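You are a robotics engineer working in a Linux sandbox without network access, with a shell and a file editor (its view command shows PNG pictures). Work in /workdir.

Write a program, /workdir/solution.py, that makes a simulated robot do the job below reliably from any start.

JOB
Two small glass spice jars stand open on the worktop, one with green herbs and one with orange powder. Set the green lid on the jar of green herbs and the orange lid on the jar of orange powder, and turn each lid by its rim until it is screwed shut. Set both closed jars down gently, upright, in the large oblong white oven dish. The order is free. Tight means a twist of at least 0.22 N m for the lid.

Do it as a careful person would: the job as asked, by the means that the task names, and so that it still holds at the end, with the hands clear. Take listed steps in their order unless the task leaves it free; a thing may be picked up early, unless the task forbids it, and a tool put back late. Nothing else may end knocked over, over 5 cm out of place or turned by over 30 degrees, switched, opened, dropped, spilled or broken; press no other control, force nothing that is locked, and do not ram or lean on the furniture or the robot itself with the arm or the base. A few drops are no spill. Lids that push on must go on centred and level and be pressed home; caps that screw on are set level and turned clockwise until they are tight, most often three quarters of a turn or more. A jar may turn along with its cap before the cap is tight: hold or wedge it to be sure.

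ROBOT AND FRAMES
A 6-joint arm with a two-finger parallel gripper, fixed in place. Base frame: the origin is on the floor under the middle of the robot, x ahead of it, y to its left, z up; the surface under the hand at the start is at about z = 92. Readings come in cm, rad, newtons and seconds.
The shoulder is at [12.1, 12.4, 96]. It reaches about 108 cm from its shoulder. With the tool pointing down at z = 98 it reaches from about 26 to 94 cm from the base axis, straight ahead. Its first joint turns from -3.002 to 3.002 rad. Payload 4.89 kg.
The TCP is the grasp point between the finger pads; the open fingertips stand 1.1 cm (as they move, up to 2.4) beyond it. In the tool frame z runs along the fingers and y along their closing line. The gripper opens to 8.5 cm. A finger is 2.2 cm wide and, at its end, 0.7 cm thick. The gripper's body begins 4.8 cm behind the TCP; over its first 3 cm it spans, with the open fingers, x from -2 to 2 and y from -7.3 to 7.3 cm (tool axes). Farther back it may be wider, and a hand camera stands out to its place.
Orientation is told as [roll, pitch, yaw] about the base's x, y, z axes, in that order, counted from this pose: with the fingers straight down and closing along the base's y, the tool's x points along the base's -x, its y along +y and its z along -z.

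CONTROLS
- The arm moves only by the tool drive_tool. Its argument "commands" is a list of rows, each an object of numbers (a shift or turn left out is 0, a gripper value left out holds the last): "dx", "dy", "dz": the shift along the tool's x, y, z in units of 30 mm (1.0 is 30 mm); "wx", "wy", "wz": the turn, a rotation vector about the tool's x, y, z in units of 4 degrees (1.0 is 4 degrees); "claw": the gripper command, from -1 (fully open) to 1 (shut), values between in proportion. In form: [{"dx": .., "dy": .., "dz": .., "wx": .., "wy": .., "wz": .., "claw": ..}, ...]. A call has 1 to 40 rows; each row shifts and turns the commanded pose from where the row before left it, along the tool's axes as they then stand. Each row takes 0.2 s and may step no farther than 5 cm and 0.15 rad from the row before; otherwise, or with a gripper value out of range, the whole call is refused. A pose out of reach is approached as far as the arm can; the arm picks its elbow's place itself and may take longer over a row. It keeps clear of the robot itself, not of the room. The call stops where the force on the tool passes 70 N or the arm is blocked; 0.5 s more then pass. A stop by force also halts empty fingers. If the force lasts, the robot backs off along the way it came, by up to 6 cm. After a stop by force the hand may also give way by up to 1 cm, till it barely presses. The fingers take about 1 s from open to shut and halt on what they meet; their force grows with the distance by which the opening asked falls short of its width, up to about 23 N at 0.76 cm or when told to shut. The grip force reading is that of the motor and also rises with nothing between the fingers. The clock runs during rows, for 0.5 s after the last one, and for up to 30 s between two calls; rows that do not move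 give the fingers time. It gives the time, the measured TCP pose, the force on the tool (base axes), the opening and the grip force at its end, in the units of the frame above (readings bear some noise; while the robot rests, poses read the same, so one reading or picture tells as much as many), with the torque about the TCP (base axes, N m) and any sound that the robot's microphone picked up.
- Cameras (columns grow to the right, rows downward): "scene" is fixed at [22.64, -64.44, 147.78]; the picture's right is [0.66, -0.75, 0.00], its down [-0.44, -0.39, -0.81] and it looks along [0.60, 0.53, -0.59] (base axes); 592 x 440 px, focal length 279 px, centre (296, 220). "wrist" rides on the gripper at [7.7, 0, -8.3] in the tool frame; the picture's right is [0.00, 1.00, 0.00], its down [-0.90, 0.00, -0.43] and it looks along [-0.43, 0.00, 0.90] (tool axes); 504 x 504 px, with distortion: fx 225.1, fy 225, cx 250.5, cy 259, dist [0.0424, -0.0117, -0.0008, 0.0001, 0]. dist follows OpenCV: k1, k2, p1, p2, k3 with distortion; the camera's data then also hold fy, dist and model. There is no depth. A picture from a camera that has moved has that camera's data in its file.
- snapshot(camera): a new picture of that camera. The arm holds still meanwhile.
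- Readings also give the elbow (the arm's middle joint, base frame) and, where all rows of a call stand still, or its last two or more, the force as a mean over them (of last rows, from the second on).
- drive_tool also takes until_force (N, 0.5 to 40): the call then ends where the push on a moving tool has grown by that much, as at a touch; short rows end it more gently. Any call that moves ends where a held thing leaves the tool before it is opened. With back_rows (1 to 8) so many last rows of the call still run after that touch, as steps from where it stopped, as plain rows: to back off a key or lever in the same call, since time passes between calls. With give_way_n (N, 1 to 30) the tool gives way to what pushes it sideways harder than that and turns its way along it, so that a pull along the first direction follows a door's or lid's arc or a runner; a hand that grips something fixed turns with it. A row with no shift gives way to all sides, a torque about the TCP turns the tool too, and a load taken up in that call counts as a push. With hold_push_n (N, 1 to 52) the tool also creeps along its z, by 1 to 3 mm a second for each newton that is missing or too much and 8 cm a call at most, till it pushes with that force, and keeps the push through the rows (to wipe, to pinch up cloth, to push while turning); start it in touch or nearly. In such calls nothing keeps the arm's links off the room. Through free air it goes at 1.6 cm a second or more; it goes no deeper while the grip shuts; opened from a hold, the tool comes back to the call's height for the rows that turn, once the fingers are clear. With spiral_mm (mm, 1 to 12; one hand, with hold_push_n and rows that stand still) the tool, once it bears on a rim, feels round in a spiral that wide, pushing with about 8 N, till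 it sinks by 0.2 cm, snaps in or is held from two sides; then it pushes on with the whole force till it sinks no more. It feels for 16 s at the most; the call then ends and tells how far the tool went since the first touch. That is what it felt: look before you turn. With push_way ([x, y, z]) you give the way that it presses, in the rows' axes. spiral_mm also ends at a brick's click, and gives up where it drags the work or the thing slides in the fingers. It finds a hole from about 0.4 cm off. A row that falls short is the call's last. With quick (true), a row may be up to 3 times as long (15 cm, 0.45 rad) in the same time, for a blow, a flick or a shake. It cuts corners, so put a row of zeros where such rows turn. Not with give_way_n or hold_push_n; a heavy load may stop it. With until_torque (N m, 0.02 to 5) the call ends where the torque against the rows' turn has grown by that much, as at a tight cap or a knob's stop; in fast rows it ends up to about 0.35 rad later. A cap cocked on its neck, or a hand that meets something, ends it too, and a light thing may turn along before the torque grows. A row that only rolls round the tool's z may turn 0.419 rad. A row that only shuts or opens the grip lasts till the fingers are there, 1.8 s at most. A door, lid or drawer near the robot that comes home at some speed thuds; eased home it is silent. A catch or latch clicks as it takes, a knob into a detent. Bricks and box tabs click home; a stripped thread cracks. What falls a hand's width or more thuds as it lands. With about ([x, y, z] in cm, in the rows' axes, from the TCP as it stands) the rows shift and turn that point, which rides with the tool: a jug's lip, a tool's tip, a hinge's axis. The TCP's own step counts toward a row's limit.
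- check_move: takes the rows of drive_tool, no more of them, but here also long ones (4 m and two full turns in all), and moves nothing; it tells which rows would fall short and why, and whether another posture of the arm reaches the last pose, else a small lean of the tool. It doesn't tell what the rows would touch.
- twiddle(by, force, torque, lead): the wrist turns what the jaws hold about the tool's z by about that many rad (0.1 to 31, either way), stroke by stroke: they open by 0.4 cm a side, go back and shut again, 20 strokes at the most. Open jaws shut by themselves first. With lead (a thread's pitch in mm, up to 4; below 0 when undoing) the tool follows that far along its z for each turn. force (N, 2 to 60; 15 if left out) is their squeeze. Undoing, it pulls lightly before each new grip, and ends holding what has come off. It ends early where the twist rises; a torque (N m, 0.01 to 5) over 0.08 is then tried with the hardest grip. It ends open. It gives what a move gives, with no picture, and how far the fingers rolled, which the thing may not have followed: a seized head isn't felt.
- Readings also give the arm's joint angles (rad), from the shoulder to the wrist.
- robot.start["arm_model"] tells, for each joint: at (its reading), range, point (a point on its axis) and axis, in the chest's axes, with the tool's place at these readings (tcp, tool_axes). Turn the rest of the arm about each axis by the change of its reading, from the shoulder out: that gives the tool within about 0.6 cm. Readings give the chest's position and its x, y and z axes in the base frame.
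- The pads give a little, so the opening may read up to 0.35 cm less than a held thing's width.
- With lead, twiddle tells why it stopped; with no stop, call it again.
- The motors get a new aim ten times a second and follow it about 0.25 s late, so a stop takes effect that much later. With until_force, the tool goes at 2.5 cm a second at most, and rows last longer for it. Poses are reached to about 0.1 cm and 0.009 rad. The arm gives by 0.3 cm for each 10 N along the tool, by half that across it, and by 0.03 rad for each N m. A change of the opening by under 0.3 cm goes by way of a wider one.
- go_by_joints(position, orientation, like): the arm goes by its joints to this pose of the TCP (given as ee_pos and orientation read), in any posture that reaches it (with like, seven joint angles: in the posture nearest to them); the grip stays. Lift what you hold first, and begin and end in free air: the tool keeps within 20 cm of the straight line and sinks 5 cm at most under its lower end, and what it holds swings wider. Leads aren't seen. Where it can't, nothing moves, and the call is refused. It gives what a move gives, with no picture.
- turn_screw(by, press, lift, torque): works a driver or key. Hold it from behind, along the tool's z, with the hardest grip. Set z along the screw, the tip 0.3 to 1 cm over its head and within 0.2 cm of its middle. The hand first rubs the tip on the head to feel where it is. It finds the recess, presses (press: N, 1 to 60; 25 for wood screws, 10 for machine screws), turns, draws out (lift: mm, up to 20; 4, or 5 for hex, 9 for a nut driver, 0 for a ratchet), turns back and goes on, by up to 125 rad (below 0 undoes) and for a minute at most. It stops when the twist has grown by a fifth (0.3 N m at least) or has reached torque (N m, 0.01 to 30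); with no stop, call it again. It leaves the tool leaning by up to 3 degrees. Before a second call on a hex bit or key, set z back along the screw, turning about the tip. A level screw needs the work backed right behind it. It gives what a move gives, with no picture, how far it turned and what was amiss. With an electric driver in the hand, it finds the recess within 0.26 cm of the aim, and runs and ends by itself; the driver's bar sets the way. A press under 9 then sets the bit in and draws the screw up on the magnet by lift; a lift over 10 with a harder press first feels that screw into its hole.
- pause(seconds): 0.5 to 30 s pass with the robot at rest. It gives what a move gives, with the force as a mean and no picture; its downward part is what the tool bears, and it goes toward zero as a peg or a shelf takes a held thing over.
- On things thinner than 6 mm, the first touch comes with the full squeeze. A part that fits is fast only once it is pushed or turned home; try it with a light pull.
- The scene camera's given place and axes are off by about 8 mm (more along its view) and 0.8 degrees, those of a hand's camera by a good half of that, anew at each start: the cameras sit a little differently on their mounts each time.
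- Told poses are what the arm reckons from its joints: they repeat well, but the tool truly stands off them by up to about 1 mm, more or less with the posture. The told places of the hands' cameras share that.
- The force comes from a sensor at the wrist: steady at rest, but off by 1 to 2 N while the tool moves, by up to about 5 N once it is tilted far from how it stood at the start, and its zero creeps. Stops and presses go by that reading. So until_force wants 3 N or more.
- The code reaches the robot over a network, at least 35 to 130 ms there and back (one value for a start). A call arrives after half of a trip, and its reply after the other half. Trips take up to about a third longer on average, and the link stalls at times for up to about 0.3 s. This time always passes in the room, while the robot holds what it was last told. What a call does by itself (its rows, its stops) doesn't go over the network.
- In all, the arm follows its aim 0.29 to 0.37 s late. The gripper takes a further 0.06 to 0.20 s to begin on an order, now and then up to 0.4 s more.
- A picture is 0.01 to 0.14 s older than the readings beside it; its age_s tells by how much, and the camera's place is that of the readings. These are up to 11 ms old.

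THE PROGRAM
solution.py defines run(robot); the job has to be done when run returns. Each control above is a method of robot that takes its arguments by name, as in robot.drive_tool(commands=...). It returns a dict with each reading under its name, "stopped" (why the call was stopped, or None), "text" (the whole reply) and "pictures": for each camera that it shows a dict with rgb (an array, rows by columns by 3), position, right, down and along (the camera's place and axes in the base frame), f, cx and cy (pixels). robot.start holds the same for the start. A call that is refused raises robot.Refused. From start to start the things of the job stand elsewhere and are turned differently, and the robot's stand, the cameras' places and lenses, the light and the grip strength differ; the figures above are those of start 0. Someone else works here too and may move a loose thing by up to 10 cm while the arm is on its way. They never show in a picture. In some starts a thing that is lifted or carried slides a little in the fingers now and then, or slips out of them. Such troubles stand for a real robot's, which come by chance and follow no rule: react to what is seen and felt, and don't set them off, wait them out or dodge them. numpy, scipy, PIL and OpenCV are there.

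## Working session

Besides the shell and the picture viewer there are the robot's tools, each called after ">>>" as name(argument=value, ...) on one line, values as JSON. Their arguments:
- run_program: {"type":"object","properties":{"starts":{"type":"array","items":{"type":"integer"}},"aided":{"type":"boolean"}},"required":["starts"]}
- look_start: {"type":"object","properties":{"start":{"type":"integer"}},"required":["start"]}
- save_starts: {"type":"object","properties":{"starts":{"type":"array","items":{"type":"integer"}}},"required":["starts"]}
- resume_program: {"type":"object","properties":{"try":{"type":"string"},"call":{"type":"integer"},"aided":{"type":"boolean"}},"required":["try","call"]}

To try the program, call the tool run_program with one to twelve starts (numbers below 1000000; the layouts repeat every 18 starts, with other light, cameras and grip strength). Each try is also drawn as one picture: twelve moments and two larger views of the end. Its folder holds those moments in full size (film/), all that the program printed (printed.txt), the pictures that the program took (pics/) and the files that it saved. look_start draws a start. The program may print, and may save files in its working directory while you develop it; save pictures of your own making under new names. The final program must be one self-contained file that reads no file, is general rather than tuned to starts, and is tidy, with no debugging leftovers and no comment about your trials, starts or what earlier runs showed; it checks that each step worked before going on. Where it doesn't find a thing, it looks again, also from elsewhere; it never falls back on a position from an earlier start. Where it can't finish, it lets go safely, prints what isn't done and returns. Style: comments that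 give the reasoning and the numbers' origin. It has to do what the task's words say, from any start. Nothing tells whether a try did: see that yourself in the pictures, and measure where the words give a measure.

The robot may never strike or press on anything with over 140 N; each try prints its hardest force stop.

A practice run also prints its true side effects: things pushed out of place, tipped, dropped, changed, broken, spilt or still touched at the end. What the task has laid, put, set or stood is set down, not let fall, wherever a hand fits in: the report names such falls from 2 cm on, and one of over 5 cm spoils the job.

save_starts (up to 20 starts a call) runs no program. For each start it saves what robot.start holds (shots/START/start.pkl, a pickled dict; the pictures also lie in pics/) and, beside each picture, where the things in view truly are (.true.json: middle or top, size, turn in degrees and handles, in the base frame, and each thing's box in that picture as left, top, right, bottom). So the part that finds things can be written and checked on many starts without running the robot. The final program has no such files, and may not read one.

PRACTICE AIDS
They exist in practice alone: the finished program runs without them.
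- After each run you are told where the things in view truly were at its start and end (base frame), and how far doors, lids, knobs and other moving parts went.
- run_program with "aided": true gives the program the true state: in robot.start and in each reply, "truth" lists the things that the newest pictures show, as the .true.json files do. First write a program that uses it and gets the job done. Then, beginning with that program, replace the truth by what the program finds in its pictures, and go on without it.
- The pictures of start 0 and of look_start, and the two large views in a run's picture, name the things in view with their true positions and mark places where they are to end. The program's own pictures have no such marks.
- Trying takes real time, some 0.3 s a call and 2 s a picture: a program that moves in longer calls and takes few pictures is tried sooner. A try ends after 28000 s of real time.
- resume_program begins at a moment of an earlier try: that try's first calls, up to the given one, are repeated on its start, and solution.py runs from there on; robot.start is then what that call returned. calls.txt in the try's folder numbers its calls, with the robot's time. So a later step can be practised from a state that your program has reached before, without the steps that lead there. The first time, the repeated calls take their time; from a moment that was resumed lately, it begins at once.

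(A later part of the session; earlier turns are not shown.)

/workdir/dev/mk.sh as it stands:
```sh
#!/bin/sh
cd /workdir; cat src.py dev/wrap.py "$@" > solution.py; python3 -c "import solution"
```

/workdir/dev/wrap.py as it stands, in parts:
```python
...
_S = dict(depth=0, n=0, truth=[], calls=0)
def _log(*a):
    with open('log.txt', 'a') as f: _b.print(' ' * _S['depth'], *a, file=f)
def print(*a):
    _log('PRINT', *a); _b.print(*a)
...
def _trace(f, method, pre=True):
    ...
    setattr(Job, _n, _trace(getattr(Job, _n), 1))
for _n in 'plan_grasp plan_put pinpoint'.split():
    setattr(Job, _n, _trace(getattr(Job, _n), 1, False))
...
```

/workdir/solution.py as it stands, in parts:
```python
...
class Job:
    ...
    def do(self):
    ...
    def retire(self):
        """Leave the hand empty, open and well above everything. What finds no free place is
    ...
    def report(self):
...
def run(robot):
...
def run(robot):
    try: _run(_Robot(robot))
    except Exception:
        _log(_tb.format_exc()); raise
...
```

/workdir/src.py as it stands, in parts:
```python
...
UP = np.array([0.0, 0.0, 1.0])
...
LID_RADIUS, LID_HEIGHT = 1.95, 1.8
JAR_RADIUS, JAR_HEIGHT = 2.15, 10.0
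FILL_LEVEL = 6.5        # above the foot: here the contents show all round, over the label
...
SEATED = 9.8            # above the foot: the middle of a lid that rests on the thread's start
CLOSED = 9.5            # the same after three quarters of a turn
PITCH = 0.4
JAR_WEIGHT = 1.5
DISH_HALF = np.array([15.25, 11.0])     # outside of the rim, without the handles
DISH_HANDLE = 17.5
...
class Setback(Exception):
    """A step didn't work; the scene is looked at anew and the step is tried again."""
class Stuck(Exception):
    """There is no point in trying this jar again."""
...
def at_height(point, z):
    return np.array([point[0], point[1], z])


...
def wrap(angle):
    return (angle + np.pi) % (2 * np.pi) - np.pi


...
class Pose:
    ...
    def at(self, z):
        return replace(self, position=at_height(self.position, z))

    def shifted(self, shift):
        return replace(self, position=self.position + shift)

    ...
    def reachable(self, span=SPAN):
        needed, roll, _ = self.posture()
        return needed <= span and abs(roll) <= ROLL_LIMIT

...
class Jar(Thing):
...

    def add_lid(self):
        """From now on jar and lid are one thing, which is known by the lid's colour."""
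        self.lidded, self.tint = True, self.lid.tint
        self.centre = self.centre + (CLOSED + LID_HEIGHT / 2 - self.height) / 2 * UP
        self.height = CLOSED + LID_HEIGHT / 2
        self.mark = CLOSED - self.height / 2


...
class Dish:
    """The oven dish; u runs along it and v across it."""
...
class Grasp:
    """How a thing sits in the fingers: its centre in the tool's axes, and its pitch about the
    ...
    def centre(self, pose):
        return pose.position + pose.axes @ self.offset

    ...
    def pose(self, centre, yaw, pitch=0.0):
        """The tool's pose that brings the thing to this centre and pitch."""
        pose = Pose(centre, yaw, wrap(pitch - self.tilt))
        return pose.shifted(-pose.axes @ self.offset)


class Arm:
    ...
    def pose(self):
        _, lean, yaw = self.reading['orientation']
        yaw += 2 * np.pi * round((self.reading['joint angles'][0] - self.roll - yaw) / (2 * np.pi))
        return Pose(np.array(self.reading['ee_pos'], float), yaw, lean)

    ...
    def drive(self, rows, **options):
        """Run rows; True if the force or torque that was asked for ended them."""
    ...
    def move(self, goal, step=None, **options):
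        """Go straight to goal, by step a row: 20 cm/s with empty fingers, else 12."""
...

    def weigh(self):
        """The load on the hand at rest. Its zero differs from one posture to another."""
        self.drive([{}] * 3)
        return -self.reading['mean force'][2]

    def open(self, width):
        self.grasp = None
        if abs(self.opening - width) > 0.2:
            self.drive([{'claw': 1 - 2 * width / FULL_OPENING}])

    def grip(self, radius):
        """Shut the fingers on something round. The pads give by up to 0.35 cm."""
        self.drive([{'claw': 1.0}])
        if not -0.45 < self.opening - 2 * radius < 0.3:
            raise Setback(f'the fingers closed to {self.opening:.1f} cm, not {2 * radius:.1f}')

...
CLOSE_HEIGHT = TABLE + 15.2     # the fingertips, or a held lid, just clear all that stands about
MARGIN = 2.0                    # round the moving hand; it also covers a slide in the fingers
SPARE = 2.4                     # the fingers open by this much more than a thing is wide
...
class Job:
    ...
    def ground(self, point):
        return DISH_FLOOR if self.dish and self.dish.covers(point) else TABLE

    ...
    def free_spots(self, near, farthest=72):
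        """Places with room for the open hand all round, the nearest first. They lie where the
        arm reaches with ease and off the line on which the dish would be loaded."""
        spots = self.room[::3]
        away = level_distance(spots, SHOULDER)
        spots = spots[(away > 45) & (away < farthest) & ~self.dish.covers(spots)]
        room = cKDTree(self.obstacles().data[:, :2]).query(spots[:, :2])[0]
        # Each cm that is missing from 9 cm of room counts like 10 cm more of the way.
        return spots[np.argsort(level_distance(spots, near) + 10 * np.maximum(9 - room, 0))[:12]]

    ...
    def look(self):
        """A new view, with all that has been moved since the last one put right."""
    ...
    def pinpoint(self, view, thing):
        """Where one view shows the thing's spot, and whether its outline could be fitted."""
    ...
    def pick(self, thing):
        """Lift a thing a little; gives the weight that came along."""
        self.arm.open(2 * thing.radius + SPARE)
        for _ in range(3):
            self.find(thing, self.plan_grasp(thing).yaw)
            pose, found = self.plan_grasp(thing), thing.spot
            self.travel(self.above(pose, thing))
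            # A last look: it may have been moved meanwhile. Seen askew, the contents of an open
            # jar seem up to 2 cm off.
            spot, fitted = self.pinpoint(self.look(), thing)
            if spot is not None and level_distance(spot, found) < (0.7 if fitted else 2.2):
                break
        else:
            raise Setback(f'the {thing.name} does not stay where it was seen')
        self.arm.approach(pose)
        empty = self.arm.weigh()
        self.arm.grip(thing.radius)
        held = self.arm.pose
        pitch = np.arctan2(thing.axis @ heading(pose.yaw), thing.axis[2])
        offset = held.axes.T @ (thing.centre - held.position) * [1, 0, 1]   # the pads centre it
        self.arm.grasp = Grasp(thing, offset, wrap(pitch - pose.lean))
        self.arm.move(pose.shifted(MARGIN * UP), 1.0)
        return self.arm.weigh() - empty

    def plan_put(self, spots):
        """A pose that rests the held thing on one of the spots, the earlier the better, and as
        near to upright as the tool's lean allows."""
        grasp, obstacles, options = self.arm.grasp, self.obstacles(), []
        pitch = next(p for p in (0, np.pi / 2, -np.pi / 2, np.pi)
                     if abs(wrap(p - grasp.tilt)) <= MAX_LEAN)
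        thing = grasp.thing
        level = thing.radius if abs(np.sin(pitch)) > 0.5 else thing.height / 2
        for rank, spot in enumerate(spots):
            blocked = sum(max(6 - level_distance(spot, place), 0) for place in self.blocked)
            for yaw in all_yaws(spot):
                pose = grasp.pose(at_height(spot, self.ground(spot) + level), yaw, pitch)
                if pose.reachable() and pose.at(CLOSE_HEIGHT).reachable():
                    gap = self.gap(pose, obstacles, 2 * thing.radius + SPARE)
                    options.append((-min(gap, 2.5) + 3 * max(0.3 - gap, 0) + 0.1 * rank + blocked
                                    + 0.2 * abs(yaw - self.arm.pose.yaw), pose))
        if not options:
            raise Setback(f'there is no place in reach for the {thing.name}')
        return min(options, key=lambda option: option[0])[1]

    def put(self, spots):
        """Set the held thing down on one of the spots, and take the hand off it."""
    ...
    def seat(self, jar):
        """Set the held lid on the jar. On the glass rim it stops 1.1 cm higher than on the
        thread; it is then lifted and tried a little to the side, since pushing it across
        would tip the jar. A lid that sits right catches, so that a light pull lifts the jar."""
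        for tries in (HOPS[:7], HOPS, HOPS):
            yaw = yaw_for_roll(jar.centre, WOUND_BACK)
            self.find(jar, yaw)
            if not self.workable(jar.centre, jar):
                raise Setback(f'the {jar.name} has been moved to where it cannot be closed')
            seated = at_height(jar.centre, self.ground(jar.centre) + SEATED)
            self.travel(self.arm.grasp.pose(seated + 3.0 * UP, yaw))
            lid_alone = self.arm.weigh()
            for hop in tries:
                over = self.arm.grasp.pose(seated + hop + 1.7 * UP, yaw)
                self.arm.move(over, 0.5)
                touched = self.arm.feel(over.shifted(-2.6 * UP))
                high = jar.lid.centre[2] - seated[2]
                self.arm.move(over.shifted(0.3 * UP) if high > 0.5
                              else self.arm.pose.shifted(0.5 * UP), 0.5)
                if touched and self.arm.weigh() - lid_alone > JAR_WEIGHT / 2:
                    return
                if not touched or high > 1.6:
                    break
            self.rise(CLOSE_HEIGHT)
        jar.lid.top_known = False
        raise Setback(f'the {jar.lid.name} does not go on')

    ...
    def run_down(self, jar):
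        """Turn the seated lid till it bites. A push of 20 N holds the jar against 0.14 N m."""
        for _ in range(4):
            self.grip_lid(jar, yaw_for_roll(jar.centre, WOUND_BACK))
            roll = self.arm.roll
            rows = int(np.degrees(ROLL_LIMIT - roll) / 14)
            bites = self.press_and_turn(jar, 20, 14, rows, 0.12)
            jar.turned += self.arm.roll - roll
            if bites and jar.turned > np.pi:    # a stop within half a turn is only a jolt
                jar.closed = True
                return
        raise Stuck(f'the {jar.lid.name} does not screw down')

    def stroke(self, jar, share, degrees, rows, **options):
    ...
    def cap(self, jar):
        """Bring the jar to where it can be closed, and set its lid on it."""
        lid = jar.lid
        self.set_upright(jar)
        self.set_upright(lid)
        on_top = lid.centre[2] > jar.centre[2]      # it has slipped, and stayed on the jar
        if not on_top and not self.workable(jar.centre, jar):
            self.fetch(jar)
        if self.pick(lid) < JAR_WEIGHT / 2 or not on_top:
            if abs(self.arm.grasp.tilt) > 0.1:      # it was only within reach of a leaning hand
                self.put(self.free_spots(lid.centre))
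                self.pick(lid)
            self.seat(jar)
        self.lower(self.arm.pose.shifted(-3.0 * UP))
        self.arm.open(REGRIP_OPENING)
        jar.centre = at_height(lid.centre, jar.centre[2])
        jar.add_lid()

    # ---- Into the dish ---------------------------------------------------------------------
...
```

```bash
cd /workdir; cat > dev/h_weigh.py <<'EOF'
def _run(robot):
    arm = Arm(robot)
    def w(n=3):
        arm.drive([{}] * n); return round(-arm.reading['mean force'][2], 2)
    def mv(d): arm.drive([{'dz': -d / 3 / max(1, round(abs(d) / .5))}] * max(1, round(abs(d) / .5)))
    mv(3)
    for k in range(3):
        mv(-1); a = [w(), w(), w(), w(8), w(8)]
        mv(1); b = [w(), w(), w(), w(8), w(8)]
        print('down', a, 'up', b)
    for d in (0.1, 0.3, 0.5):
        out = []
        for k in range(4):
            mv(-1 - d); mv(d); out.append(w(5)); mv(1); out.append(w(5))
        print('down then up', d, out[::2], 'up', out[1::2])
    print([round(-robot.r.pause(seconds=1)['mean force'][2], 2) for _ in range(6)])
EOF
sh dev/mk.sh dev/h_weigh.py
```

```text
(no output)
```

>>> resume_program(try="039_start47", call=108, aided=true)

```text
start 47: the program ran to its end; ended at 338 s after 103 calls; force stops 0; side effects: spice jar/cap is still touched; picture: runs/040_start47/film.png
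truly, at the start (base frame, cm): spice jar middle [84.4, -18.1, 97.0], turned -26.0 degrees; spice jar middle [59.4, -9.6, 97.0], turned 29.0 degrees; oven dish middle [67.2, -44.4, 95.0], turned -167.0 degrees; lid middle [68.6, 6.4, 92.9], turned -45.0 degrees
truly, at the end (base frame, cm): spice jar middle [84.4, -18.1, 97.0], turned -26.0 degrees; spice jar middle [71.8, -43.4, 97.6], turned 177.0 degrees; oven dish middle [67.2, -44.4, 95.0], turned -167.0 degrees; lid middle [84.3, -18.0, 107.6], turned -148.0 degrees; measuring jug middle [98.4, -33.2, 98.3], turned -51.0 degrees; lid middle [71.8, -43.4, 102.1], turned 110.0 degrees; grey bowl middle [101.3, -54.6, 94.8], turned -45.0 degrees; sweet pepper tuna can ring pull middle [84.5, -60.3, 100.4], turned to -0.0 degrees (shut 0.0, open 95.0); sweet pepper tuna can lid middle [85.4, -60.6, 100.2], turned -51.0 degrees; ring-pull sweet pepper tuna can middle [85.4, -60.6, 98.4], turned -51.0 degrees
truly, parts that move: sweet pepper tuna can ring pull turns from 0 (shut) to 95 (open) degrees: -0 at the start, -0 to -0 on the way, -0 at the end
down [-0.26, -0.2, -0.16, -0.18, -0.29] up [0.69, 0.84, 0.87, 0.81, 0.71]
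down [-0.15, -0.18, -0.15, -0.15, -0.08] up [0.54, 0.45, 0.4, 0.22, 0.2]
down [-0.07, -0.15, -0.14, -0.06, -0.12] up [0.52, 0.46, 0.4, 0.35, 0.43]
down then up 0.1 [-0.01, -0.14, -0.01, -0.07] up [0.49, 0.45, 0.27, 0.53]
down then up 0.3 [0.24, -0.02, 0.13, 0.33] up [0.38, 0.38, 0.18, 0.28]
down then up 0.5 [0.41, 0.25, 0.11, 0.41] up [0.21, 0.37, 0.33, 0.24]
[0.24, 0.31, 0.28, 0.23, 0.25, 0.31]
```

```bash
cd /workdir; cat > dev/h_weigh.py <<'EOF'
def _run(robot):
    arm = Arm(robot)
    def w(n=3):
        arm.drive([{}] * n); return round(-arm.reading['mean force'][2], 2)
    def mv(d): arm.drive([{'dz': -d / 3 / max(1, round(abs(d) / .5))}] * max(1, round(abs(d) / .5)))
    def series(tag):
        out = []
        for k in range(10):
            mv(-0.6); out.append(w()); mv(0.6); out.append(w())
        print(tag, 'down', out[::2], 'up', out[1::2])
    series('held')
    mv(-1.9); arm.open(6.7); mv(1.9)
    series('free')
EOF
sh dev/mk.sh dev/h_weigh.py; grep -n "< pick" runs/039_start47/log.txt runs/039_start49/log.txt | cut -c1-100; grep -B3 "< pick" runs/039_start49/log.txt | cut -c1-120
```

```text
runs/039_start47/log.txt:48:  < pick 0.81
runs/039_start47/log.txt:115:  < pick 2.24
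runs/039_start47/log.txt:154:  < pick 0.51
runs/039_start49/log.txt:48:  < pick 0.95
runs/039_start49/log.txt:115:  < pick 2.14
runs/039_start49/log.txt:154:   < pick 1.73
runs/039_start49/log.txt:182:  < pick 0.63
runs/039_start49/log.txt:249:  < pick 2.29
   #32 1 t 54.3 68.56 -0.64 94.49 o 0.0 0.002 -2.62 F 0.3 0.1 0.4 M 0.0 0.04 0.0 op 3.87 36.3 j6 2.393  l 68.6 -0.7 92.9
   #33 2 t 55.5 68.49 -0.54 96.41 o 0.0 0.002 -2.62 F 0.5 0.3 -0.9 M -0.02 0.07 -0.02 op 3.87 36.6 j6 2.395  l 68.5 -0.6
   #34 3 t 56.9 68.49 -0.54 96.41 o 0.0 0.002 -2.62 F 0.3 0.7 -0.9 M -0.08 0.05 -0.03 op 3.87 36.3 j6 2.395  l 68.5 -0.6
  < pick 0.95
--
   #79 1 t 143.7 76.6 -16.25 99.16 o -0.003 0.005 -1.813 F 0.2 0.9 2.6 M -0.1 0.07 0.03 op 4.22 37.0 j6 1.4  s 76.5 -16.
   #80 2 t 144.9 76.49 -16.29 101.07 o 0.002 0.0 -1.814 F 0.0 0.4 -1.8 M -0.03 -0.01 -0.02 op 4.22 36.7 j6 1.4  s 76.4 -
   #81 3 t 146.3 76.49 -16.29 101.06 o 0.002 0.0 -1.814 F -0.2 0.3 -1.8 M -0.03 -0.03 -0.02 op 4.22 36.9 j6 1.4  s 76.4 
  < pick 2.14
--
    #101 1 t 180.9 84.42 -34.09 98.81 o -0.007 0.26 -2.562 F -0.4 -0.1 0.4 M 0.02 -0.06 -0.02 op 4.22 37.8 j6 1.934  s 8
    #102 3 t 182.3 84.4 -34.08 100.88 o 0.002 0.26 -2.56 F 0.0 0.0 -1.2 M -0.01 0.01 -0.02 op 4.22 37.7 j6 1.936  s 84.6
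    #103 3 t 183.7 84.4 -34.08 100.87 o 0.002 0.26 -2.56 F 0.0 0.0 -1.3 M -0.01 0.01 -0.02 op 4.22 37.2 j6 1.936  s 84.6
   < pick 1.73
--
   #118 1 t 212.1 84.81 -16.87 94.47 o 0.003 -0.007 -2.572 F -0.3 0.2 0.4 M -0.02 -0.03 0.0 op 3.84 37.6 j6 2.196  l 84.
   #119 2 t 213.3 84.89 -16.8 96.4 o 0.004 0.002 -2.573 F -0.9 1.1 -0.2 M -0.15 -0.12 -0.03 op 3.84 38.0 j6 2.196  l 84.
   #120 3 t 214.7 84.9 -16.81 96.39 o 0.004 0.002 -2.573 F -1.1 0.6 -0.1 M -0.09 -0.15 -0.01 op 3.84 37.8 j6 2.196  l 84
  < pick 0.63
--
   #164 1 t 299.6 71.95 -28.11 99.17 o -0.002 0.005 -1.991 F -0.1 0.4 0.6 M -0.06 0.02 0.01 op 4.29 37.1 j6 1.4  s 71.9 
   #165 2 t 300.8 71.98 -28.11 101.07 o 0.005 0.0 -1.992 F 0.4 -0.1 -1.7 M 0.05 0.06 0.0 op 4.29 37.8 j6 1.401  s 71.9 -
   #166 3 t 302.2 71.99 -28.12 101.07 o 0.005 0.0 -1.992 F 0.3 -0.4 -2.2 M 0.08 0.05 -0.02 op 4.29 37.1 j6 1.401  s 71.9
  < pick 2.29
```

>>> resume_program(try="039_start40", call=113, aided=true)

```text
start 40: the program ran to its end; ended at 297 s after 83 calls; force stops 0; side effects: none; picture: runs/041_start40/film.png
truly, at the start (base frame, cm): spice jar middle [70.4, -18.4, 97.0], turned -140.0 degrees; spice jar middle [68.2, -5.1, 97.0], turned -79.0 degrees; oven dish middle [55.4, -29.9, 95.0], turned -33.0 degrees
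truly, at the end (base frame, cm): spice jar middle [70.4, -18.4, 97.0], turned -140.0 degrees; spice jar middle [68.7, -5.5, 97.0], turned 34.0 degrees; oven dish middle [55.4, -29.9, 95.0], turned -33.0 degrees; lid middle [68.7, -5.5, 101.5], turned -115.0 degrees; lid middle [81.3, -6.3, 92.9], turned -45.0 degrees
truly, parts that move: sweet pepper tuna can ring pull turns from 0 (shut) to 95 (open) degrees: -0 at the start, -0 to -0 on the way, -0 at the end
held down [0.89, 0.69, 0.99, 1.16, 0.87, 1.12, 0.98, 1.17, 0.91, 1.2] up [1.15, 1.17, 1.64, 1.18, 1.01, 1.42, 1.36, 1.54, 1.68, 1.46]
free down [-0.19, -0.48, -0.51, -0.28, -0.32, -0.43, -0.25, -0.55, -0.61, -0.36] up [-0.02, 0.38, 0.11, 0.17, -0.18, -0.17, -0.27, 0.19, -0.01, 0.21]
```

```bash
cd /workdir; cp src.py dev/src_v2.py; python3 - <<'EOF'
import re
s = open('src.py').read()
def rep(a, b):
    global s
    assert s.count(a) == 1, (s.count(a), a)
    s = s.replace(a, b)

rep("JAR_WEIGHT = 1.5\n", "JAR_WEIGHT = 1.3\n")
rep('''    def weigh(self):
        """The load on the hand at rest. Its zero differs from one posture to another."""
        self.drive([{}] * 3)
        return -self.reading['mean force'][2]
''', '''    def weigh(self):
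        """The load on the hand at rest. Its zero differs from one posture to another, and is up
        to 1 N higher after a rise, so loads are only ever compared after a descent."""
        self.drive([{}] * 4)
        return -self.reading['mean force'][2]

    def heft(self, pose):
        """Rise past pose, come down to it and weigh."""
        self.move(pose.shifted(0.6 * UP), 1.0)
        self.move(pose, 0.3)
        return self.weigh()
''')
rep('''        self.arm.move(pose.shifted(MARGIN * UP), 1.0)
        return self.arm.weigh() - empty
''', '''        return self.arm.heft(pose.shifted(MARGIN * UP)) - empty
''')
rep('''            # A last look: it may have been moved meanwhile. Seen askew, the contents of an open
            # jar seem up to 2 cm off.
            spot, fitted = self.pinpoint(self.look(), thing)
''', '''            if thing.tilt > 0.3:    # from here a lying jar may hide its own lid
                break
            # A last look: it may have been moved meanwhile. Seen askew, the contents of an open
            # jar seem up to 2 cm off.
            spot, fitted = self.pinpoint(self.look(), thing)
''')
rep('''                pose = grasp.pose(at_height(spot, self.ground(spot) + level), yaw, pitch)
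                if pose.reachable() and pose.at(CLOSE_HEIGHT).reachable():
                    gap = self.gap(pose, obstacles, 2 * thing.radius + SPARE)
''', '''                pose = grasp.pose(at_height(spot, self.ground(spot) + level), yaw, pitch)
                # What isn't upright yet needs room for the leaning hand that will turn it.
                poses = [pose, replace(pose, lean=np.sign(pitch) * np.pi / 4)] if pitch else [pose]
                if all(p.reachable() and p.at(CLOSE_HEIGHT).reachable() for p in poses):
                    gap = min(self.gap(p, obstacles, 2 * thing.radius + SPARE) for p in poses)
''')
rep('''        spots = self.room[::3]
''', '''        spots = self.room[np.all(np.round(self.room[:, :2]) % 3 == 0, 1)]     # one in 3 by 3 cm
''')
rep('''10 * np.maximum(9 - room, 0))[:12]]''', '''10 * np.maximum(9 - room, 0))[:16]]''')
rep('''            lid_alone = self.arm.weigh()
            for hop in tries:
''', '''            lid_alone, pulls = self.arm.weigh(), 0
            for hop in tries:
''')
rep('''                self.arm.move(over.shifted(0.3 * UP) if high > 0.5
                              else self.arm.pose.shifted(0.5 * UP), 0.5)
                if touched and self.arm.weigh() - lid_alone > JAR_WEIGHT / 2:
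                    return
''', '''                load = self.arm.heft(over if high > 0.5 else self.arm.pose.shifted(0.6 * UP))
                pulls = pulls + 1 if touched and load - lid_alone > JAR_WEIGHT / 2 else 0
                # The height misleads if the lid has slid in the fingers; a second pull settles it.
                if pulls > (high > 0.5):
                    return
''')
rep('''        raise Stuck(f'the {jar.lid.name} does not screw down')
''', '''        jar.count_lid(False)        # it sits askew, and has to come off again
        raise Setback(f'the {jar.lid.name} does not screw down')
''')
rep('''    def add_lid(self):
        """From now on jar and lid are one thing, which is known by the lid's colour."""
        self.lidded, self.tint = True, self.lid.tint
        self.centre = self.centre + (CLOSED + LID_HEIGHT / 2 - self.height) / 2 * UP
        self.height = CLOSED + LID_HEIGHT / 2
        self.mark = CLOSED - self.height / 2
''', '''    def count_lid(self, lidded):
        """Count the lid on top as part of the jar, which is then known by its colour, or not."""
        foot = self.centre - self.height / 2 * UP
        self.lidded, self.turned = lidded, 0.0
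        self.tint, self.height, level = ((self.lid.tint, CLOSED + LID_HEIGHT / 2, CLOSED) if lidded
                                         else (self.contents, JAR_HEIGHT, FILL_LEVEL))
        self.centre, self.mark = foot + self.height / 2 * UP, level - self.height / 2
        self.lid.centre, self.lid.axis = foot + SEATED * UP, UP
''')
rep('''        jar.add_lid()
''', '''        jar.count_lid(True)
''')
rep('''        on_top = lid.centre[2] > jar.centre[2]      # it has slipped, and stayed on the jar
''', '''        on_top = lid.centre[2] > jar.centre[2]      # it may sit right there, or askew
''')
rep('''            if abs(self.arm.grasp.tilt) > 0.1:      # it was only within reach of a leaning hand
                self.put(self.free_spots(lid.centre))
''', '''            if on_top or abs(self.arm.grasp.tilt) > 0.1:    # it isn't square in the fingers
                self.put(self.free_spots(lid.centre))
''')
rep('''        if not -0.45 < self.opening - 2 * radius < 0.3:''', '''        if abs(self.opening - 2 * radius) > 0.45:''')
rep('''        """Shut the fingers on something round. The pads give by up to 0.35 cm."""''',
    '''        """Shut the fingers on something round. The pads give by up to 0.35 cm, and a lid that
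        sits askew is wider by as much."""''')
open('src.py', 'w').write(s)

w = open('dev/wrap.py').read()
w = w.replace("for _n in 'plan_grasp plan_put pinpoint'.split():", "Arm.weigh = _trace(Arm.weigh, 1, False)\nfor _n in 'plan_grasp plan_put pinpoint'.split():")
w += '''
# the job's state is saved whenever the hand is freed, for offline study and for resuming
_fh = Job.free_hand
def _free_hand(self):
    d = {k: v for k, v in self.__dict__.items() if k not in ('robot', 'arm')}
    def plain(t): return {k: v for k, v in t.__dict__.items() if k != 'lid'}
    d['jars'] = [(plain(j), plain(j.lid)) for j in self.jars]; d['dish'] = self.dish and (self.dish.centre, self.dish.angle)
    d['grasp'] = self.arm.grasp and (self.arm.grasp.thing.name, self.arm.grasp.offset, self.arm.grasp.tilt)
    d['reading'] = {k: v for k, v in self.arm.reading.items() if k != 'pictures'}
    _pk.dump(d, open(f"job_{_S['calls']}.pkl", 'wb')); _log('STATE', _S['calls'])
    return _fh(self)
Job.free_hand = _free_hand
def _restore(robot, d):
    job = Job(robot)
    for k in ('mount', 'camera_offset', 'clutter', 'room', 'blocked'): setattr(job, k, d[k])
    job.dish = Dish(*d['dish'])
    for j, (a, b) in zip(job.jars, d['jars']): j.__dict__.update(a); j.lid.__dict__.update(b)
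    if d['grasp']:
        t = next(t for j in job.jars for t in (j, j.lid) if t.name == d['grasp'][0]); job.arm.grasp = Grasp(t, *d['grasp'][1:])
    return job
'''
open('dev/wrap.py', 'w').write(w)
EOF
sh dev/mk.sh
```

```text
(no output)
```

>>> run_program(starts=[40,47], aided=true)

```text
start 40: the program ran to its end; ended at 334 s after 193 calls; force stops 0; side effects: none; picture: runs/042_start40/film.png
truly, at the start (base frame, cm): spice jar middle [70.4, -18.4, 97.0], turned -140.0 degrees; spice jar middle [68.2, -5.1, 97.0], turned -79.0 degrees; oven dish middle [55.4, -29.9, 95.0], turned -33.0 degrees
truly, at the end (base frame, cm): spice jar middle [59.5, -32.5, 97.6], turned 14.0 degrees; spice jar middle [52.2, -26.4, 97.6], turned 64.0 degrees; oven dish middle [55.4, -29.9, 95.0], turned -33.0 degrees; lid middle [52.2, -26.4, 102.1], turned 113.0 degrees; lid middle [59.5, -32.5, 102.1], turned -63.0 degrees; sweet pepper tuna can ring pull middle [81.0, -56.8, 100.4], turned to -0.0 degrees (shut 0.0, open 95.0); sweet pepper tuna can lid middle [81.8, -57.1, 100.2], turned -51.0 degrees; ring-pull sweet pepper tuna can middle [81.8, -57.1, 98.4], turned -51.0 degrees; measuring jug middle [94.9, -29.6, 98.3], turned -51.0 degrees
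truly, parts that move: sweet pepper tuna can ring pull turns from 0 (shut) to 95 (open) degrees: -0 at the start, -0 to -0 on the way, -0 at the end; unsalted corn tuna can ring pull turns from 0 (shut) to 95 (open) degrees: -0 at the start, -0 to -0 on the way, -0 at the end
[o 260 True G33]
[g 260 True G33]
The jar of orange powder is done.
The jar of green herbs is done.

start 47: the program ran to its end; ended at 374 s after 220 calls; force stops 0; side effects: none; picture: runs/042_start47/film.png
truly, at the start (base frame, cm): spice jar middle [84.4, -18.1, 97.0], turned -26.0 degrees; spice jar middle [59.4, -9.6, 97.0], turned 29.0 degrees; oven dish middle [67.2, -44.4, 95.0], turned -167.0 degrees; lid middle [68.6, 6.4, 92.9], turned -45.0 degrees
truly, at the end (base frame, cm): spice jar middle [62.1, -45.3, 97.6], turned 91.0 degrees; spice jar middle [72.0, -43.4, 97.6], turned 115.0 degrees; oven dish middle [67.2, -44.4, 95.0], turned -167.0 degrees; lid middle [72.0, -43.4, 102.1], turned 52.0 degrees; lid middle [62.1, -45.3, 102.1], turned 58.0 degrees; sweet pepper tuna can ring pull middle [84.5, -60.3, 100.4], turned to -0.0 degrees (shut 0.0, open 95.0); sweet pepper tuna can lid middle [85.4, -60.6, 100.2], turned -51.0 degrees; ring-pull sweet pepper tuna can middle [85.4, -60.6, 98.4], turned -51.0 degrees; ring-pull hot pepper tuna can middle [85.4, -60.7, 94.1], turned -47.0 degrees; unsalted corn tuna can lid middle [91.8, -64.8, 95.9], turned -49.0 degrees; measuring jug middle [98.4, -33.2, 98.3], turned -51.0 degrees; ring-pull unsalted corn tuna can middle [91.8, -64.8, 94.1], turned -49.0 degrees; grey bowl middle [101.3, -54.6, 94.8], turned -45.0 degrees
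truly, parts that move: sweet pepper tuna can ring pull turns from 0 (shut) to 95 (open) degrees: -0 at the start, -0 to -0 on the way, -0 at the end; unsalted corn tuna can ring pull turns from 0 (shut) to 95 (open) degrees: -0 at the start, -0 to -0 on the way, -0 at the end
[o 261 True G44]
[g 264 True G44]
The jar of orange powder is done.
The jar of green herbs is done.
```

```bash
cd /workdir; cat > dev/res.py <<'EOF'
"""python3 dev/res.py job_N.pkl 'code run with job before the loop' -> builds solution.py"""
import sys, base64, zlib, subprocess
blob = base64.b64encode(zlib.compress(open(sys.argv[1], 'rb').read())).decode()
code = sys.argv[2] if len(sys.argv) > 2 else 'pass'
open('dev/h_res.py', 'w').write(f'''
def _run(robot):
    import base64, zlib
    job = _restore(robot, _pk.loads(zlib.decompress(base64.b64decode("{blob}"))))
    job.survey = lambda: None
    O, G = job.jars
    exec({code!r}, globals(), locals())
    try:
        job.do()
    except (Setback, Stuck) as trouble:
        print(f'Stopping: {{trouble}}.')
    job.retire()
    job.report()
''')
subprocess.run(['sh', 'dev/mk.sh', 'dev/h_res.py'] + sys.argv[3:])
EOF
ls runs/042_start40/job_*; grep -n "STATE\|> cap\|> carry" runs/042_start40/log.txt | cut -c1-100
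```

```text
runs/042_start40/job_102.pkl
runs/042_start40/job_161.pkl
runs/042_start40/job_183.pkl
runs/042_start40/job_192.pkl
runs/042_start40/job_22.pkl
runs/042_start40/job_80.pkl
26: STATE 22
27: > cap <jar of orange powder [68.12 -5.22 97.  ] ax[0. 0. 1.]>
113: STATE 80
117: > carry_to_dish <jar of orange powder [68.81 -5.51 97.2 ] ax[0. 0. 1.]> <bound method Job.dish_
155: STATE 102
157: > cap <jar of green herbs [ 70.18 -18.47  97.  ] ax[0. 0. 1.]>
244: STATE 161
248: > carry_to_dish <jar of green herbs [ 71.05 -18.8   97.2 ] ax[0. 0. 1.]> <bound method Job.dish
286: STATE 183
307: STATE 192
```

```bash
cd /workdir; python3 dev/res.py runs/042_start40/job_80.pkl "O.fallen=True; O.centre=np.array([59.87,-16.47,105.7]); G.closed=G.tight=G.tightened=G.placed=True; job.stowed=lambda j, f=job.stowed, G=G: j is G or f(j)"
```

```text
(no output)
```

>>> resume_program(try="039_start40", call=115, aided=true)

```text
start 40: the program crashed; ended at 206 s after 0 calls; force stops 0; side effects: spice jar tipped; picture: runs/043_start40/film.png
truly, at the start (base frame, cm): spice jar middle [70.4, -18.4, 97.0], turned -140.0 degrees; spice jar middle [68.2, -5.1, 97.0], turned -79.0 degrees; oven dish middle [55.4, -29.9, 95.0], turned -33.0 degrees
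truly, at the end (base frame, cm): spice jar middle [70.4, -18.4, 97.0], turned -140.0 degrees; spice jar middle [59.3, -11.9, 94.2], turned 115.0 degrees; oven dish middle [55.4, -29.9, 95.0], turned -33.0 degrees; lid middle [55.3, -13.8, 94.2], turned -65.0 degrees; lid middle [81.3, -6.3, 92.9], turned -45.0 degrees; measuring jug middle [94.9, -29.6, 98.3], turned -51.0 degrees
Traceback (most recent call last):
  File "solution.py", line 1415, in run
    try: _run(_Robot(robot))
         ~~~~^^^^^^^^^^^^^^^
  File "solution.py", line 1458, in _run
    job.do()
    ~~~~~~^^
  File "solution.py", line 1317, in do
    jars = [jar for jar in jars if self.stowed(jar) or self.attend(jar)]
                                                       ~~~~~~~~~~~^^^^^
  File "solution.py", line 1293, in attend
    self.free_hand()
    ~~~~~~~~~~~~~~^^
  File "solution.py", line 1439, in _free_hand
    _pk.dump(d, open(f"job_{_S['calls']}.pkl", 'wb')); _log('STATE', _S['calls'])
    ~~~~~~~~^^^^^^^^^^^^^^^^^^^^^^^^^^^^^^^^^^^^^^^^^
AttributeError: Can't get local object '_run.<locals>.<lambda>'
```

```bash
cd /workdir; sed -i "s/if k not in ('robot', 'arm')}/if k not in ('robot', 'arm') and not callable(v)}/" dev/wrap.py; python3 dev/res.py runs/042_start40/job_80.pkl "O.fallen=True; O.centre=np.array([59.87,-16.47,105.7]); G.closed=G.tight=G.tightened=G.placed=True; job.stowed=lambda j, f=job.stowed, G=G: j is G or f(j)"
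```

```text
(no output)
```

>>> resume_program(try="039_start40", call=115, aided=true)

```text
start 40: the program ran to its end; ended at 332 s after 71 calls; force stops 0; side effects: none; picture: runs/044_start40/film.png
truly, at the start (base frame, cm): spice jar middle [70.4, -18.4, 97.0], turned -140.0 degrees; spice jar middle [68.2, -5.1, 97.0], turned -79.0 degrees; oven dish middle [55.4, -29.9, 95.0], turned -33.0 degrees
truly, at the end (base frame, cm): spice jar middle [70.4, -18.4, 97.0], turned -140.0 degrees; spice jar middle [51.1, -27.2, 97.6], turned 23.0 degrees; oven dish middle [55.4, -29.9, 95.0], turned -33.0 degrees; lid middle [51.1, -27.2, 102.1], turned -126.0 degrees; sweet pepper tuna can ring pull middle [81.0, -56.8, 100.4], turned to -0.0 degrees (shut 0.0, open 95.0); sweet pepper tuna can lid middle [81.8, -57.1, 100.2], turned -51.0 degrees; ring-pull sweet pepper tuna can middle [81.8, -57.1, 98.4], turned -51.0 degrees; lid middle [81.3, -6.3, 92.9], turned -45.0 degrees; measuring jug middle [94.9, -29.6, 98.3], turned -51.0 degrees
truly, parts that move: sweet pepper tuna can ring pull turns from 0 (shut) to 95 (open) degrees: -0 at the start, -0 to -0 on the way, -0 at the end
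The jar of orange powder is done.
The jar of green herbs is done.
```

```bash
cd /workdir; r=$(ls -d runs/*_start40 | tail -1); grep -v "fit_lid\|rim \[\|snap\|pinpoint" $r/log.txt | cut -c1-175 | head -90
```

```text
 STATE 0
 #1 1 t 208.0 59.97 -16.27 107.67 o -0.009 -0.005 1.449 F 0.7 -0.2 0.3 M 0.02 0.09 -0.02 op 6.77 0.0 j6 -1.984 
 > set_upright <jar of orange powder [ 59.87 -16.47 105.7 ] ax[0. 0. 1.]>
  > search <jar of orange powder [ 59.87 -16.47 105.7 ] ax[0. 0. 1.]>
   #2 3 t 209.3 60.03 -16.25 117.98 o 0.004 -0.005 1.449 F 0.1 -0.3 -0.3 M 0.05 0.01 -0.01 op 6.77 0.1 j6 -1.983 
   #3 1 t 210.2 59.88 -16.45 117.94 o -0.002 0.002 1.562 F 0.1 0.0 0.5 M 0.01 0.04 0.0 op 6.77 0.1 j6 -2.098 
   #5 18 t 214.7 59.89 -16.44 117.97 o 0.002 -0.002 -0.531 F 0.5 0.0 -0.3 M 0.0 0.09 -0.01 op 6.77 0.0 j6 -0.005 
   #7 18 t 219.2 59.89 -16.43 117.98 o 0.002 0.002 -2.637 F 0.5 0.0 0.7 M 0.01 0.06 0.01 op 6.77 0.1 j6 2.101 
   > locate [V1,V2,V3] <jar of orange powder [ 59.87 -16.47 105.7 ] ax[0. 0. 1.]>
   < locate True
  > fetch <jar of orange powder [ 59.07 -12.11  94.15] ax[-0.93 -0.38  0.  ]>
   > pick <jar of orange powder [ 59.07 -12.11  94.15] ax[-0.93 -0.38  0.  ]>
    = plan_grasp <jar of orange powder [ 59.07 -12.11  94.15] ax[-0.93 -0.38  0.  ]> -> P([ 59.12 -12.09  95.28] y-2.75 l-0.52)
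    > find <jar of orange powder [ 59.07 -12.11  94.15] ax[-0.93 -0.38  0.  ]> -2.75
     #9 3 t 221.0 48.34 -16.95 118.02 o -0.002 0.0 -2.753 F 0.6 0.1 0.2 M 0.0 0.1 -0.02 op 6.77 0.0 j6 2.073 
     #10 3 t 222.3 48.45 -16.89 107.21 o -0.003 -0.004 -2.752 F 0.4 -0.3 0.6 M 0.03 0.05 0.01 op 6.77 0.1 j6 2.077 
    = plan_grasp <jar of orange powder [ 59.15 -12.16  94.15] ax[-0.93 -0.38  0.  ]> -> P([ 59.19 -12.14  95.28] y-2.75 l-0.52)
    #12 5 t 225.1 59.21 -12.28 107.2 o 0.002 -0.518 -2.756 F -0.1 -1.1 0.9 M 0.14 -0.06 -0.06 op 6.77 0.1 j6 2.496  s 59.3 -11.9 94.2 115.0 90
    #13 15 until_f=6.00 t 228.9 59.11 -12.18 100.02 o 0.002 -0.529 -2.756 F 0.2 -0.6 1.2 M 0.1 -0.04 -0.06 op 6.77 0.0 j6 2.503  s 59.3 -11.9 94.2 115.0 90
    #14 10 until_f=6.00 t 231.8 59.17 -12.09 95.25 o -0.009 -0.522 -2.751 F 0.6 -1.0 1.3 M 0.14 0.0 -0.09 op 6.77 0.2 j6 2.494  s 59.3 -11.9 94.2 115.0 90
     #15 4 t 233.3 59.17 -12.08 95.26 o -0.009 -0.522 -2.751 F 0.3 -1.1 1.5 M 0.14 -0.06 -0.08 op 6.77 0.1 j6 2.494  s 59.3 -11.9 94.2 115.0 90
    = weigh  -> -1.21
    #16 1 t 235.5 59.17 -12.08 95.27 o -0.009 -0.522 -2.751 F 0.5 -0.8 1.5 M 0.14 -0.01 -0.09 op 4.29 31.6 j6 2.494  s 59.3 -12.0 94.1 112.0 90
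    #17 3 t 236.8 59.22 -12.13 97.88 o 0.003 -0.525 -2.756 F 0.6 -0.9 -0.8 M 0.08 0.07 -0.07 op 4.29 31.7 j6 2.501  s 59.4 -12.1 96.8 112.0 90
    #18 3 t 238.1 59.21 -12.14 97.22 o 0.002 -0.518 -2.756 F 1.0 -0.8 -0.1 M 0.12 0.04 -0.07 op 4.29 31.9 j6 2.498  s 59.4 -12.1 96.1 113.0 90
     #19 4 t 239.7 59.2 -12.13 97.23 o 0.002 -0.518 -2.754 F 0.5 -0.4 0.0 M 0.06 -0.03 -0.03 op 4.29 31.5 j6 2.498  s 59.4 -12.1 96.1 113.0 90
    = weigh  -> 0.18
   < pick 1.39
   > put a16
    = plan_put a16 -> P([60.05 -6.   95.27] y-3.16 l-0.52)
    #20 4 t 241.7 60.11 -6.01 97.34 o 0.007 -0.529 3.124 F 0.7 -0.9 -0.8 M 0.1 0.04 -0.08 op 4.29 32.4 j6 2.901  s 60.3 -6.0 96.2 89.0 90
    #21 21 until_f=4.00 t 245.5 60.01 -6.05 95.29 o -0.007 -0.524 3.127 F 0.3 -1.2 1.7 M 0.12 -0.14 -0.07 op 4.29 31.8 j6 2.892 STOP16: force on tool  s 60.2 -6.0 94.2 89.0 90
    #22 7 until_f=4.00 t 246.7 60.0 -6.03 95.28 o 0.002 -0.522 3.124 F 0.6 -0.9 1.8 M 0.11 -0.02 -0.07 op 4.29 31.7 j6 2.897 STOP3: force on tool c s 60.2 -6.0 94.2 89.0 90
    #23 1 t 248.1 60.0 -6.03 95.28 o 0.002 -0.52 3.124 F 0.1 -1.1 1.6 M 0.12 -0.11 -0.08 op 6.73 0.0 j6 2.897  s 60.2 -6.5 94.2 89.0 90
    #24 4 t 249.6 59.99 -6.02 100.0 o -0.002 -0.529 3.126 F 0.2 -1.0 0.7 M 0.12 -0.02 -0.09 op 6.73 0.1 j6 2.897  s 60.2 -6.5 94.2 89.0 90
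  > fetch <jar of orange powder [59.95 -6.03 94.15] ax[-1.    0.02 -0.  ]>
   > pick <jar of orange powder [59.95 -6.03 94.15] ax[-1.    0.02 -0.  ]>
    = plan_grasp <jar of orange powder [59.95 -6.03 94.15] ax[-1.    0.02 -0.  ]> -> P([58.43 -6.   95.07] y-3.16 l0.79)
    > find <jar of orange powder [59.95 -6.03 94.15] ax[-1.    0.02 -0.  ]> -3.16
     #25 2 t 250.7 59.99 -6.03 107.18 o -0.002 -0.527 3.126 F 0.4 -0.7 0.9 M 0.11 -0.01 -0.08 op 6.73 0.1 j6 2.897  s 60.2 -6.5 94.2 89.0 90
     #26 5 t 252.5 48.3 -6.18 107.24 o 0.002 -0.002 3.122 F 0.9 -0.1 0.1 M 0.04 0.12 0.01 op 6.73 0.0 j6 2.697 
    = plan_grasp <jar of orange powder [59.97 -6.6  94.15] ax[-1.    0.02 -0.  ]> -> P([58.45 -6.57 95.07] y-3.16 l0.79)
    #28 7 t 254.8 58.43 -6.54 107.25 o 0.001 0.78 3.126 F 0.1 0.6 -0.7 M -0.08 -0.06 -0.05 op 6.73 0.0 j6 2.738  s 60.2 -6.5 94.2 89.0 90 l 55.7 -6.5 94.2 -91.0 90
    #29 15 until_f=6.00 t 258.5 58.45 -6.55 99.84 o -0.005 0.789 3.12 F 0.7 0.3 -0.3 M -0.03 0.07 -0.02 op 6.73 0.0 j6 2.74  s 60.2 -6.5 94.2 89.0 90 l 55.7 -6.5 94.2 -91.0 90
    #30 10 until_f=6.00 t 261.3 58.45 -6.57 95.05 o 0.005 0.793 3.129 F 0.3 0.8 -0.1 M -0.07 0.04 -0.05 op 6.73 0.1 j6 2.738  s 60.2 -6.5 94.2 89.0 90 l 55.7 -6.5 94.2 -91.0 9
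     #31 4 t 262.8 58.45 -6.57 95.05 o 0.005 0.793 3.129 F -0.1 1.0 -0.3 M -0.11 -0.03 -0.08 op 6.73 0.0 j6 2.738  s 60.2 -6.5 94.2 89.0 90 l 55.7 -6.5 94.2 -91.0 90
    = weigh  -> 0.24
    #32 1 t 265.0 58.46 -6.56 95.08 o 0.012 0.789 3.135 F 0.7 0.5 0.6 M -0.02 -0.06 0.0 op 4.14 32.5 j6 2.737  s 60.2 -6.6 94.1 90.0 90 l 55.7 -6.5 94.1 -91.0 90
    #33 3 t 266.3 58.48 -6.55 97.6 o 0.002 0.783 3.126 F 0.4 0.4 -2.5 M -0.05 -0.03 -0.03 op 4.14 32.6 j6 2.738  s 60.2 -6.6 96.6 89.0 90 l 55.7 -6.5 96.6 -91.0 90
    #34 2 t 267.4 58.49 -6.57 97.08 o -0.016 0.786 3.114 F 0.4 1.3 -1.7 M -0.15 0.03 -0.12 op 4.14 32.2 j6 2.742  s 60.2 -6.6 96.1 89.0 90 l 55.7 -6.5 96.1 -91.0 90
     #35 4 t 269.0 58.5 -6.57 97.08 o -0.016 0.786 3.114 F 0.3 1.1 -2.1 M -0.13 -0.02 -0.1 op 4.14 32.6 j6 2.742  s 60.2 -6.6 96.1 89.0 90 l 55.7 -6.5 96.1 -91.0 90
    = weigh  -> 1.98
   < pick 1.74
   > put a16
    = plan_put a16 -> P([60.92 -5.83 98.7 ] y-2.96 l-0.79)
    #36 2 t 270.4 58.45 -6.54 100.7 o 0.009 0.789 3.117 F 0.6 1.0 -2.4 M -0.11 -0.02 -0.11 op 4.14 32.1 j6 2.754  s 60.2 -6.6 99.7 89.0 90 l 55.7 -6.5 99.7 -91.0 90
    #37 14 t 273.9 60.96 -5.86 100.72 o 0.002 -0.785 -2.955 F 0.4 -1.2 0.3 M 0.16 -0.14 -0.12 op 4.14 32.6 j6 2.843  s 60.0 -6.0 98.9 25.0 0 l 60.1 -6.0 103.4 -124.0 0
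    #38 21 until_f=4.00 t 277.7 60.93 -5.88 98.84 o -0.005 -0.787 -2.957 F 0.4 -0.7 2.2 M 0.08 -0.13 -0.08 op 4.14 32.4 j6 2.843 STOP16: force on tool  s 60.0 -6.0 97.0 25.0 0
    #39 8 until_f=4.00 t 278.9 60.93 -5.88 98.84 o -0.005 -0.787 -2.957 F 0.7 -0.9 1.9 M 0.08 -0.08 -0.08 op 4.14 32.6 j6 2.843 STOP3: force on tool c s 60.0 -6.0 97.0 25.0 0 
    #40 1 t 280.2 60.93 -5.88 98.84 o -0.005 -0.787 -2.957 F 0.7 -0.9 1.6 M 0.1 -0.09 -0.07 op 6.73 0.1 j6 2.843  s 60.0 -6.0 97.0 25.0 0 l 60.0 -6.0 101.5 -124.0 0
    #41 5 t 282.0 60.9 -5.86 105.99 o 0.007 -0.783 -2.957 F 0.0 -1.1 1.4 M 0.09 -0.14 -0.11 op 6.73 0.0 j6 2.843  s 60.0 -6.0 97.0 25.0 0 l 60.0 -6.0 101.5 -124.0 0
 > carry_to_dish <jar of orange powder [60.01 -6.05 97.2 ] ax[0. 0. 1.]> <bound method Job.dish_spots of <<run_path>.Job object at 0x7fd41ddec980>>
  > pick <jar of orange powder [60.01 -6.05 97.2 ] ax[0. 0. 1.]>
   = plan_grasp <jar of orange powder [60.01 -6.05 97.2 ] ax[0. 0. 1.]> -> P([60.01 -6.05 99.1 ] y-2.96 l0.00)
   > find <jar of orange powder [60.01 -6.05 97.2 ] ax[0. 0. 1.]> -2.96
    #42 1 t 282.9 60.9 -5.87 107.15 o -0.006 -0.788 -2.957 F 0.9 -0.9 1.4 M 0.1 -0.04 -0.13 op 6.73 0.0 j6 2.841  s 60.0 -6.0 97.0 25.0 0 l 60.0 -6.0 101.5 -124.0 0
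    #43 7 t 285.1 52.89 -7.7 107.22 o 0.004 0.007 -2.96 F 0.4 -0.6 0.1 M 0.11 0.04 0.01 op 6.73 0.0 j6 2.512 
   = plan_grasp <jar of orange powder [59.94 -5.98 97.2 ] ax[0. 0. 1.]> -> P([59.94 -5.98 99.1 ] y-2.96 l0.00)
   #45 2 t 286.5 59.9 -5.98 107.18 o 0.0 -0.009 -2.952 F 0.2 -0.7 0.4 M 0.09 0.02 -0.01 op 6.73 0.1 j6 2.594  s 60.0 -6.0 97.0 25.0 0 l 60.0 -6.0 101.5 -124.0 0
   #46 3 until_f=6.00 t 287.8 59.94 -5.99 105.9 o -0.005 0.002 -2.96 F 0.8 -0.3 0.1 M 0.05 0.1 0.02 op 6.73 0.1 j6 2.599  s 60.0 -6.0 97.0 25.0 0 l 60.0 -6.0 101.5 -124.0 0
   #48 14 until_f=6.00 t 291.5 59.94 -6.03 98.98 o 0.004 0.005 -2.96 F 0.3 -0.5 0.6 M 0.09 0.04 0.04 op 6.73 0.0 j6 2.601  s 60.0 -6.0 97.0 25.0 0 l 60.0 -6.0 101.5 -124.0 0
    #49 4 t 293.1 59.94 -6.03 99.0 o 0.004 0.005 -2.96 F 0.3 -0.3 0.2 M 0.07 0.04 0.03 op 6.73 0.1 j6 2.601  s 60.0 -6.0 97.0 25.0 0 l 60.0 -6.0 101.5 -124.0 0
   = weigh  -> -0.50
   #50 1 t 295.3 59.94 -6.01 99.01 o 0.002 0.005 -2.96 F 0.5 -0.7 0.4 M 0.12 0.05 0.03 op 4.14 32.9 j6 2.601  s 60.0 -6.0 97.0 25.0 0 l 60.0 -6.0 101.5 -124.0 0
   #51 3 t 296.6 59.96 -6.0 101.71 o -0.002 -0.005 -2.96 F 0.6 -0.4 -0.5 M 0.07 0.08 0.0 op 4.14 33.0 j6 2.601  s 60.0 -6.0 99.7 25.0 1 l 60.0 -6.0 104.2 -124.0 1
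   #52 3 t 297.9 59.91 -5.9 101.08 o 0.003 0.004 -2.951 F 0.3 -0.3 -1.1 M 0.05 0.05 0.02 op 4.14 32.4 j6 2.594  s 59.9 -5.9 99.1 26.0 0 l 59.9 -5.9 103.5 -123.0 0
    #53 4 t 299.5 59.92 -5.92 101.1 o 0.003 0.005 -2.951 F 0.3 -0.5 -1.1 M 0.08 0.05 0.02 op 4.14 32.6 j6 2.594  s 60.0 -5.9 99.1 26.0 0 l 59.9 -5.9 103.5 -123.0 0
   = weigh  -> 1.15
  < pick 1.65
  = plan_put a15 -> P([ 51.07 -27.22  99.61] y-3.00 l0.00)
  #54 3 t 301.1 60.01 -5.92 107.54 o 0.003 0.005 -2.951 F 0.5 -0.6 -1.0 M 0.08 0.06 -0.03 op 4.14 32.4 j6 2.594  s 60.0 -5.9 105.5 26.0 0 l 60.0 -5.9 110.0 -123.0 0
  #55 10 t 304.7 50.97 -27.17 107.47 o 0.0 -0.005 -2.998 F 0.6 0.0 -0.5 M 0.01 0.09 -0.02 op 4.14 32.4 j6 2.199  s 51.0 -27.2 105.5 23.0 1 l 51.0 -27.1 109.9 -126.0 1
  > put a15
   = plan_put a15 -> P([ 51.07 -27.22  99.61] y-3.00 l0.00)
   #57 1 t 306.6 51.09 -27.2 107.44 o -0.004 0.002 -2.998 F 0.4 -0.2 -0.9 M 0.02 0.05 0.0 op 4.14 32.3 j6 2.196  s 51.1 -27.2 105.4 23.0 0 l 51.1 -27.2 109.9 -126.0 0
   #58 12 until_f=6.00 t 309.7 51.13 -27.22 101.61 o -0.004 0.002 -2.998 F 0.3 -0.6 -0.8 M 0.09 0.04 0.02 op 4.14 32.3 j6 2.197  s 51.2 -27.2 99.6 23.0 0 l 51.2 -27.2 104.1 -1
   #59 21 until_f=4.00 t 313.8 51.1 -27.21 99.63 o 0.007 -0.002 -3.007 F 0.1 -0.3 0.9 M 0.07 -0.05 0.03 op 4.14 32.6 j6 2.21 STOP17: force on tool  s 51.1 -27.2 97.6 22.0 1 l 
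   #60 7 until_f=4.00 t 315.0 51.11 -27.24 99.62 o 0.002 -0.002 -2.998 F 0.5 -0.6 0.9 M 0.03 0.02 0.01 op 4.14 32.2 j6 2.201 STOP4: force on tool c s 51.1 -27.2 97.6 23.0 0 l 
   #61 1 t 316.6 51.1 -27.24 99.62 o 0.002 -0.002 -2.998 F 0.7 -0.4 0.6 M 0.05 0.09 0.01 op 6.73 0.1 j6 2.201  s 51.1 -27.2 97.6 23.0 0 l 51.1 -27.2 102.1 -126.0 0
   #62 5 t 318.3 51.09 -27.21 106.42 o 0.002 -0.002 -2.998 F 0.3 -0.4 0.0 M 0.06 0.04 -0.01 op 6.73 0.1 j6 2.201  s 51.1 -27.2 97.6 23.0 0 l 51.1 -27.2 102.1 -126.0 0
```

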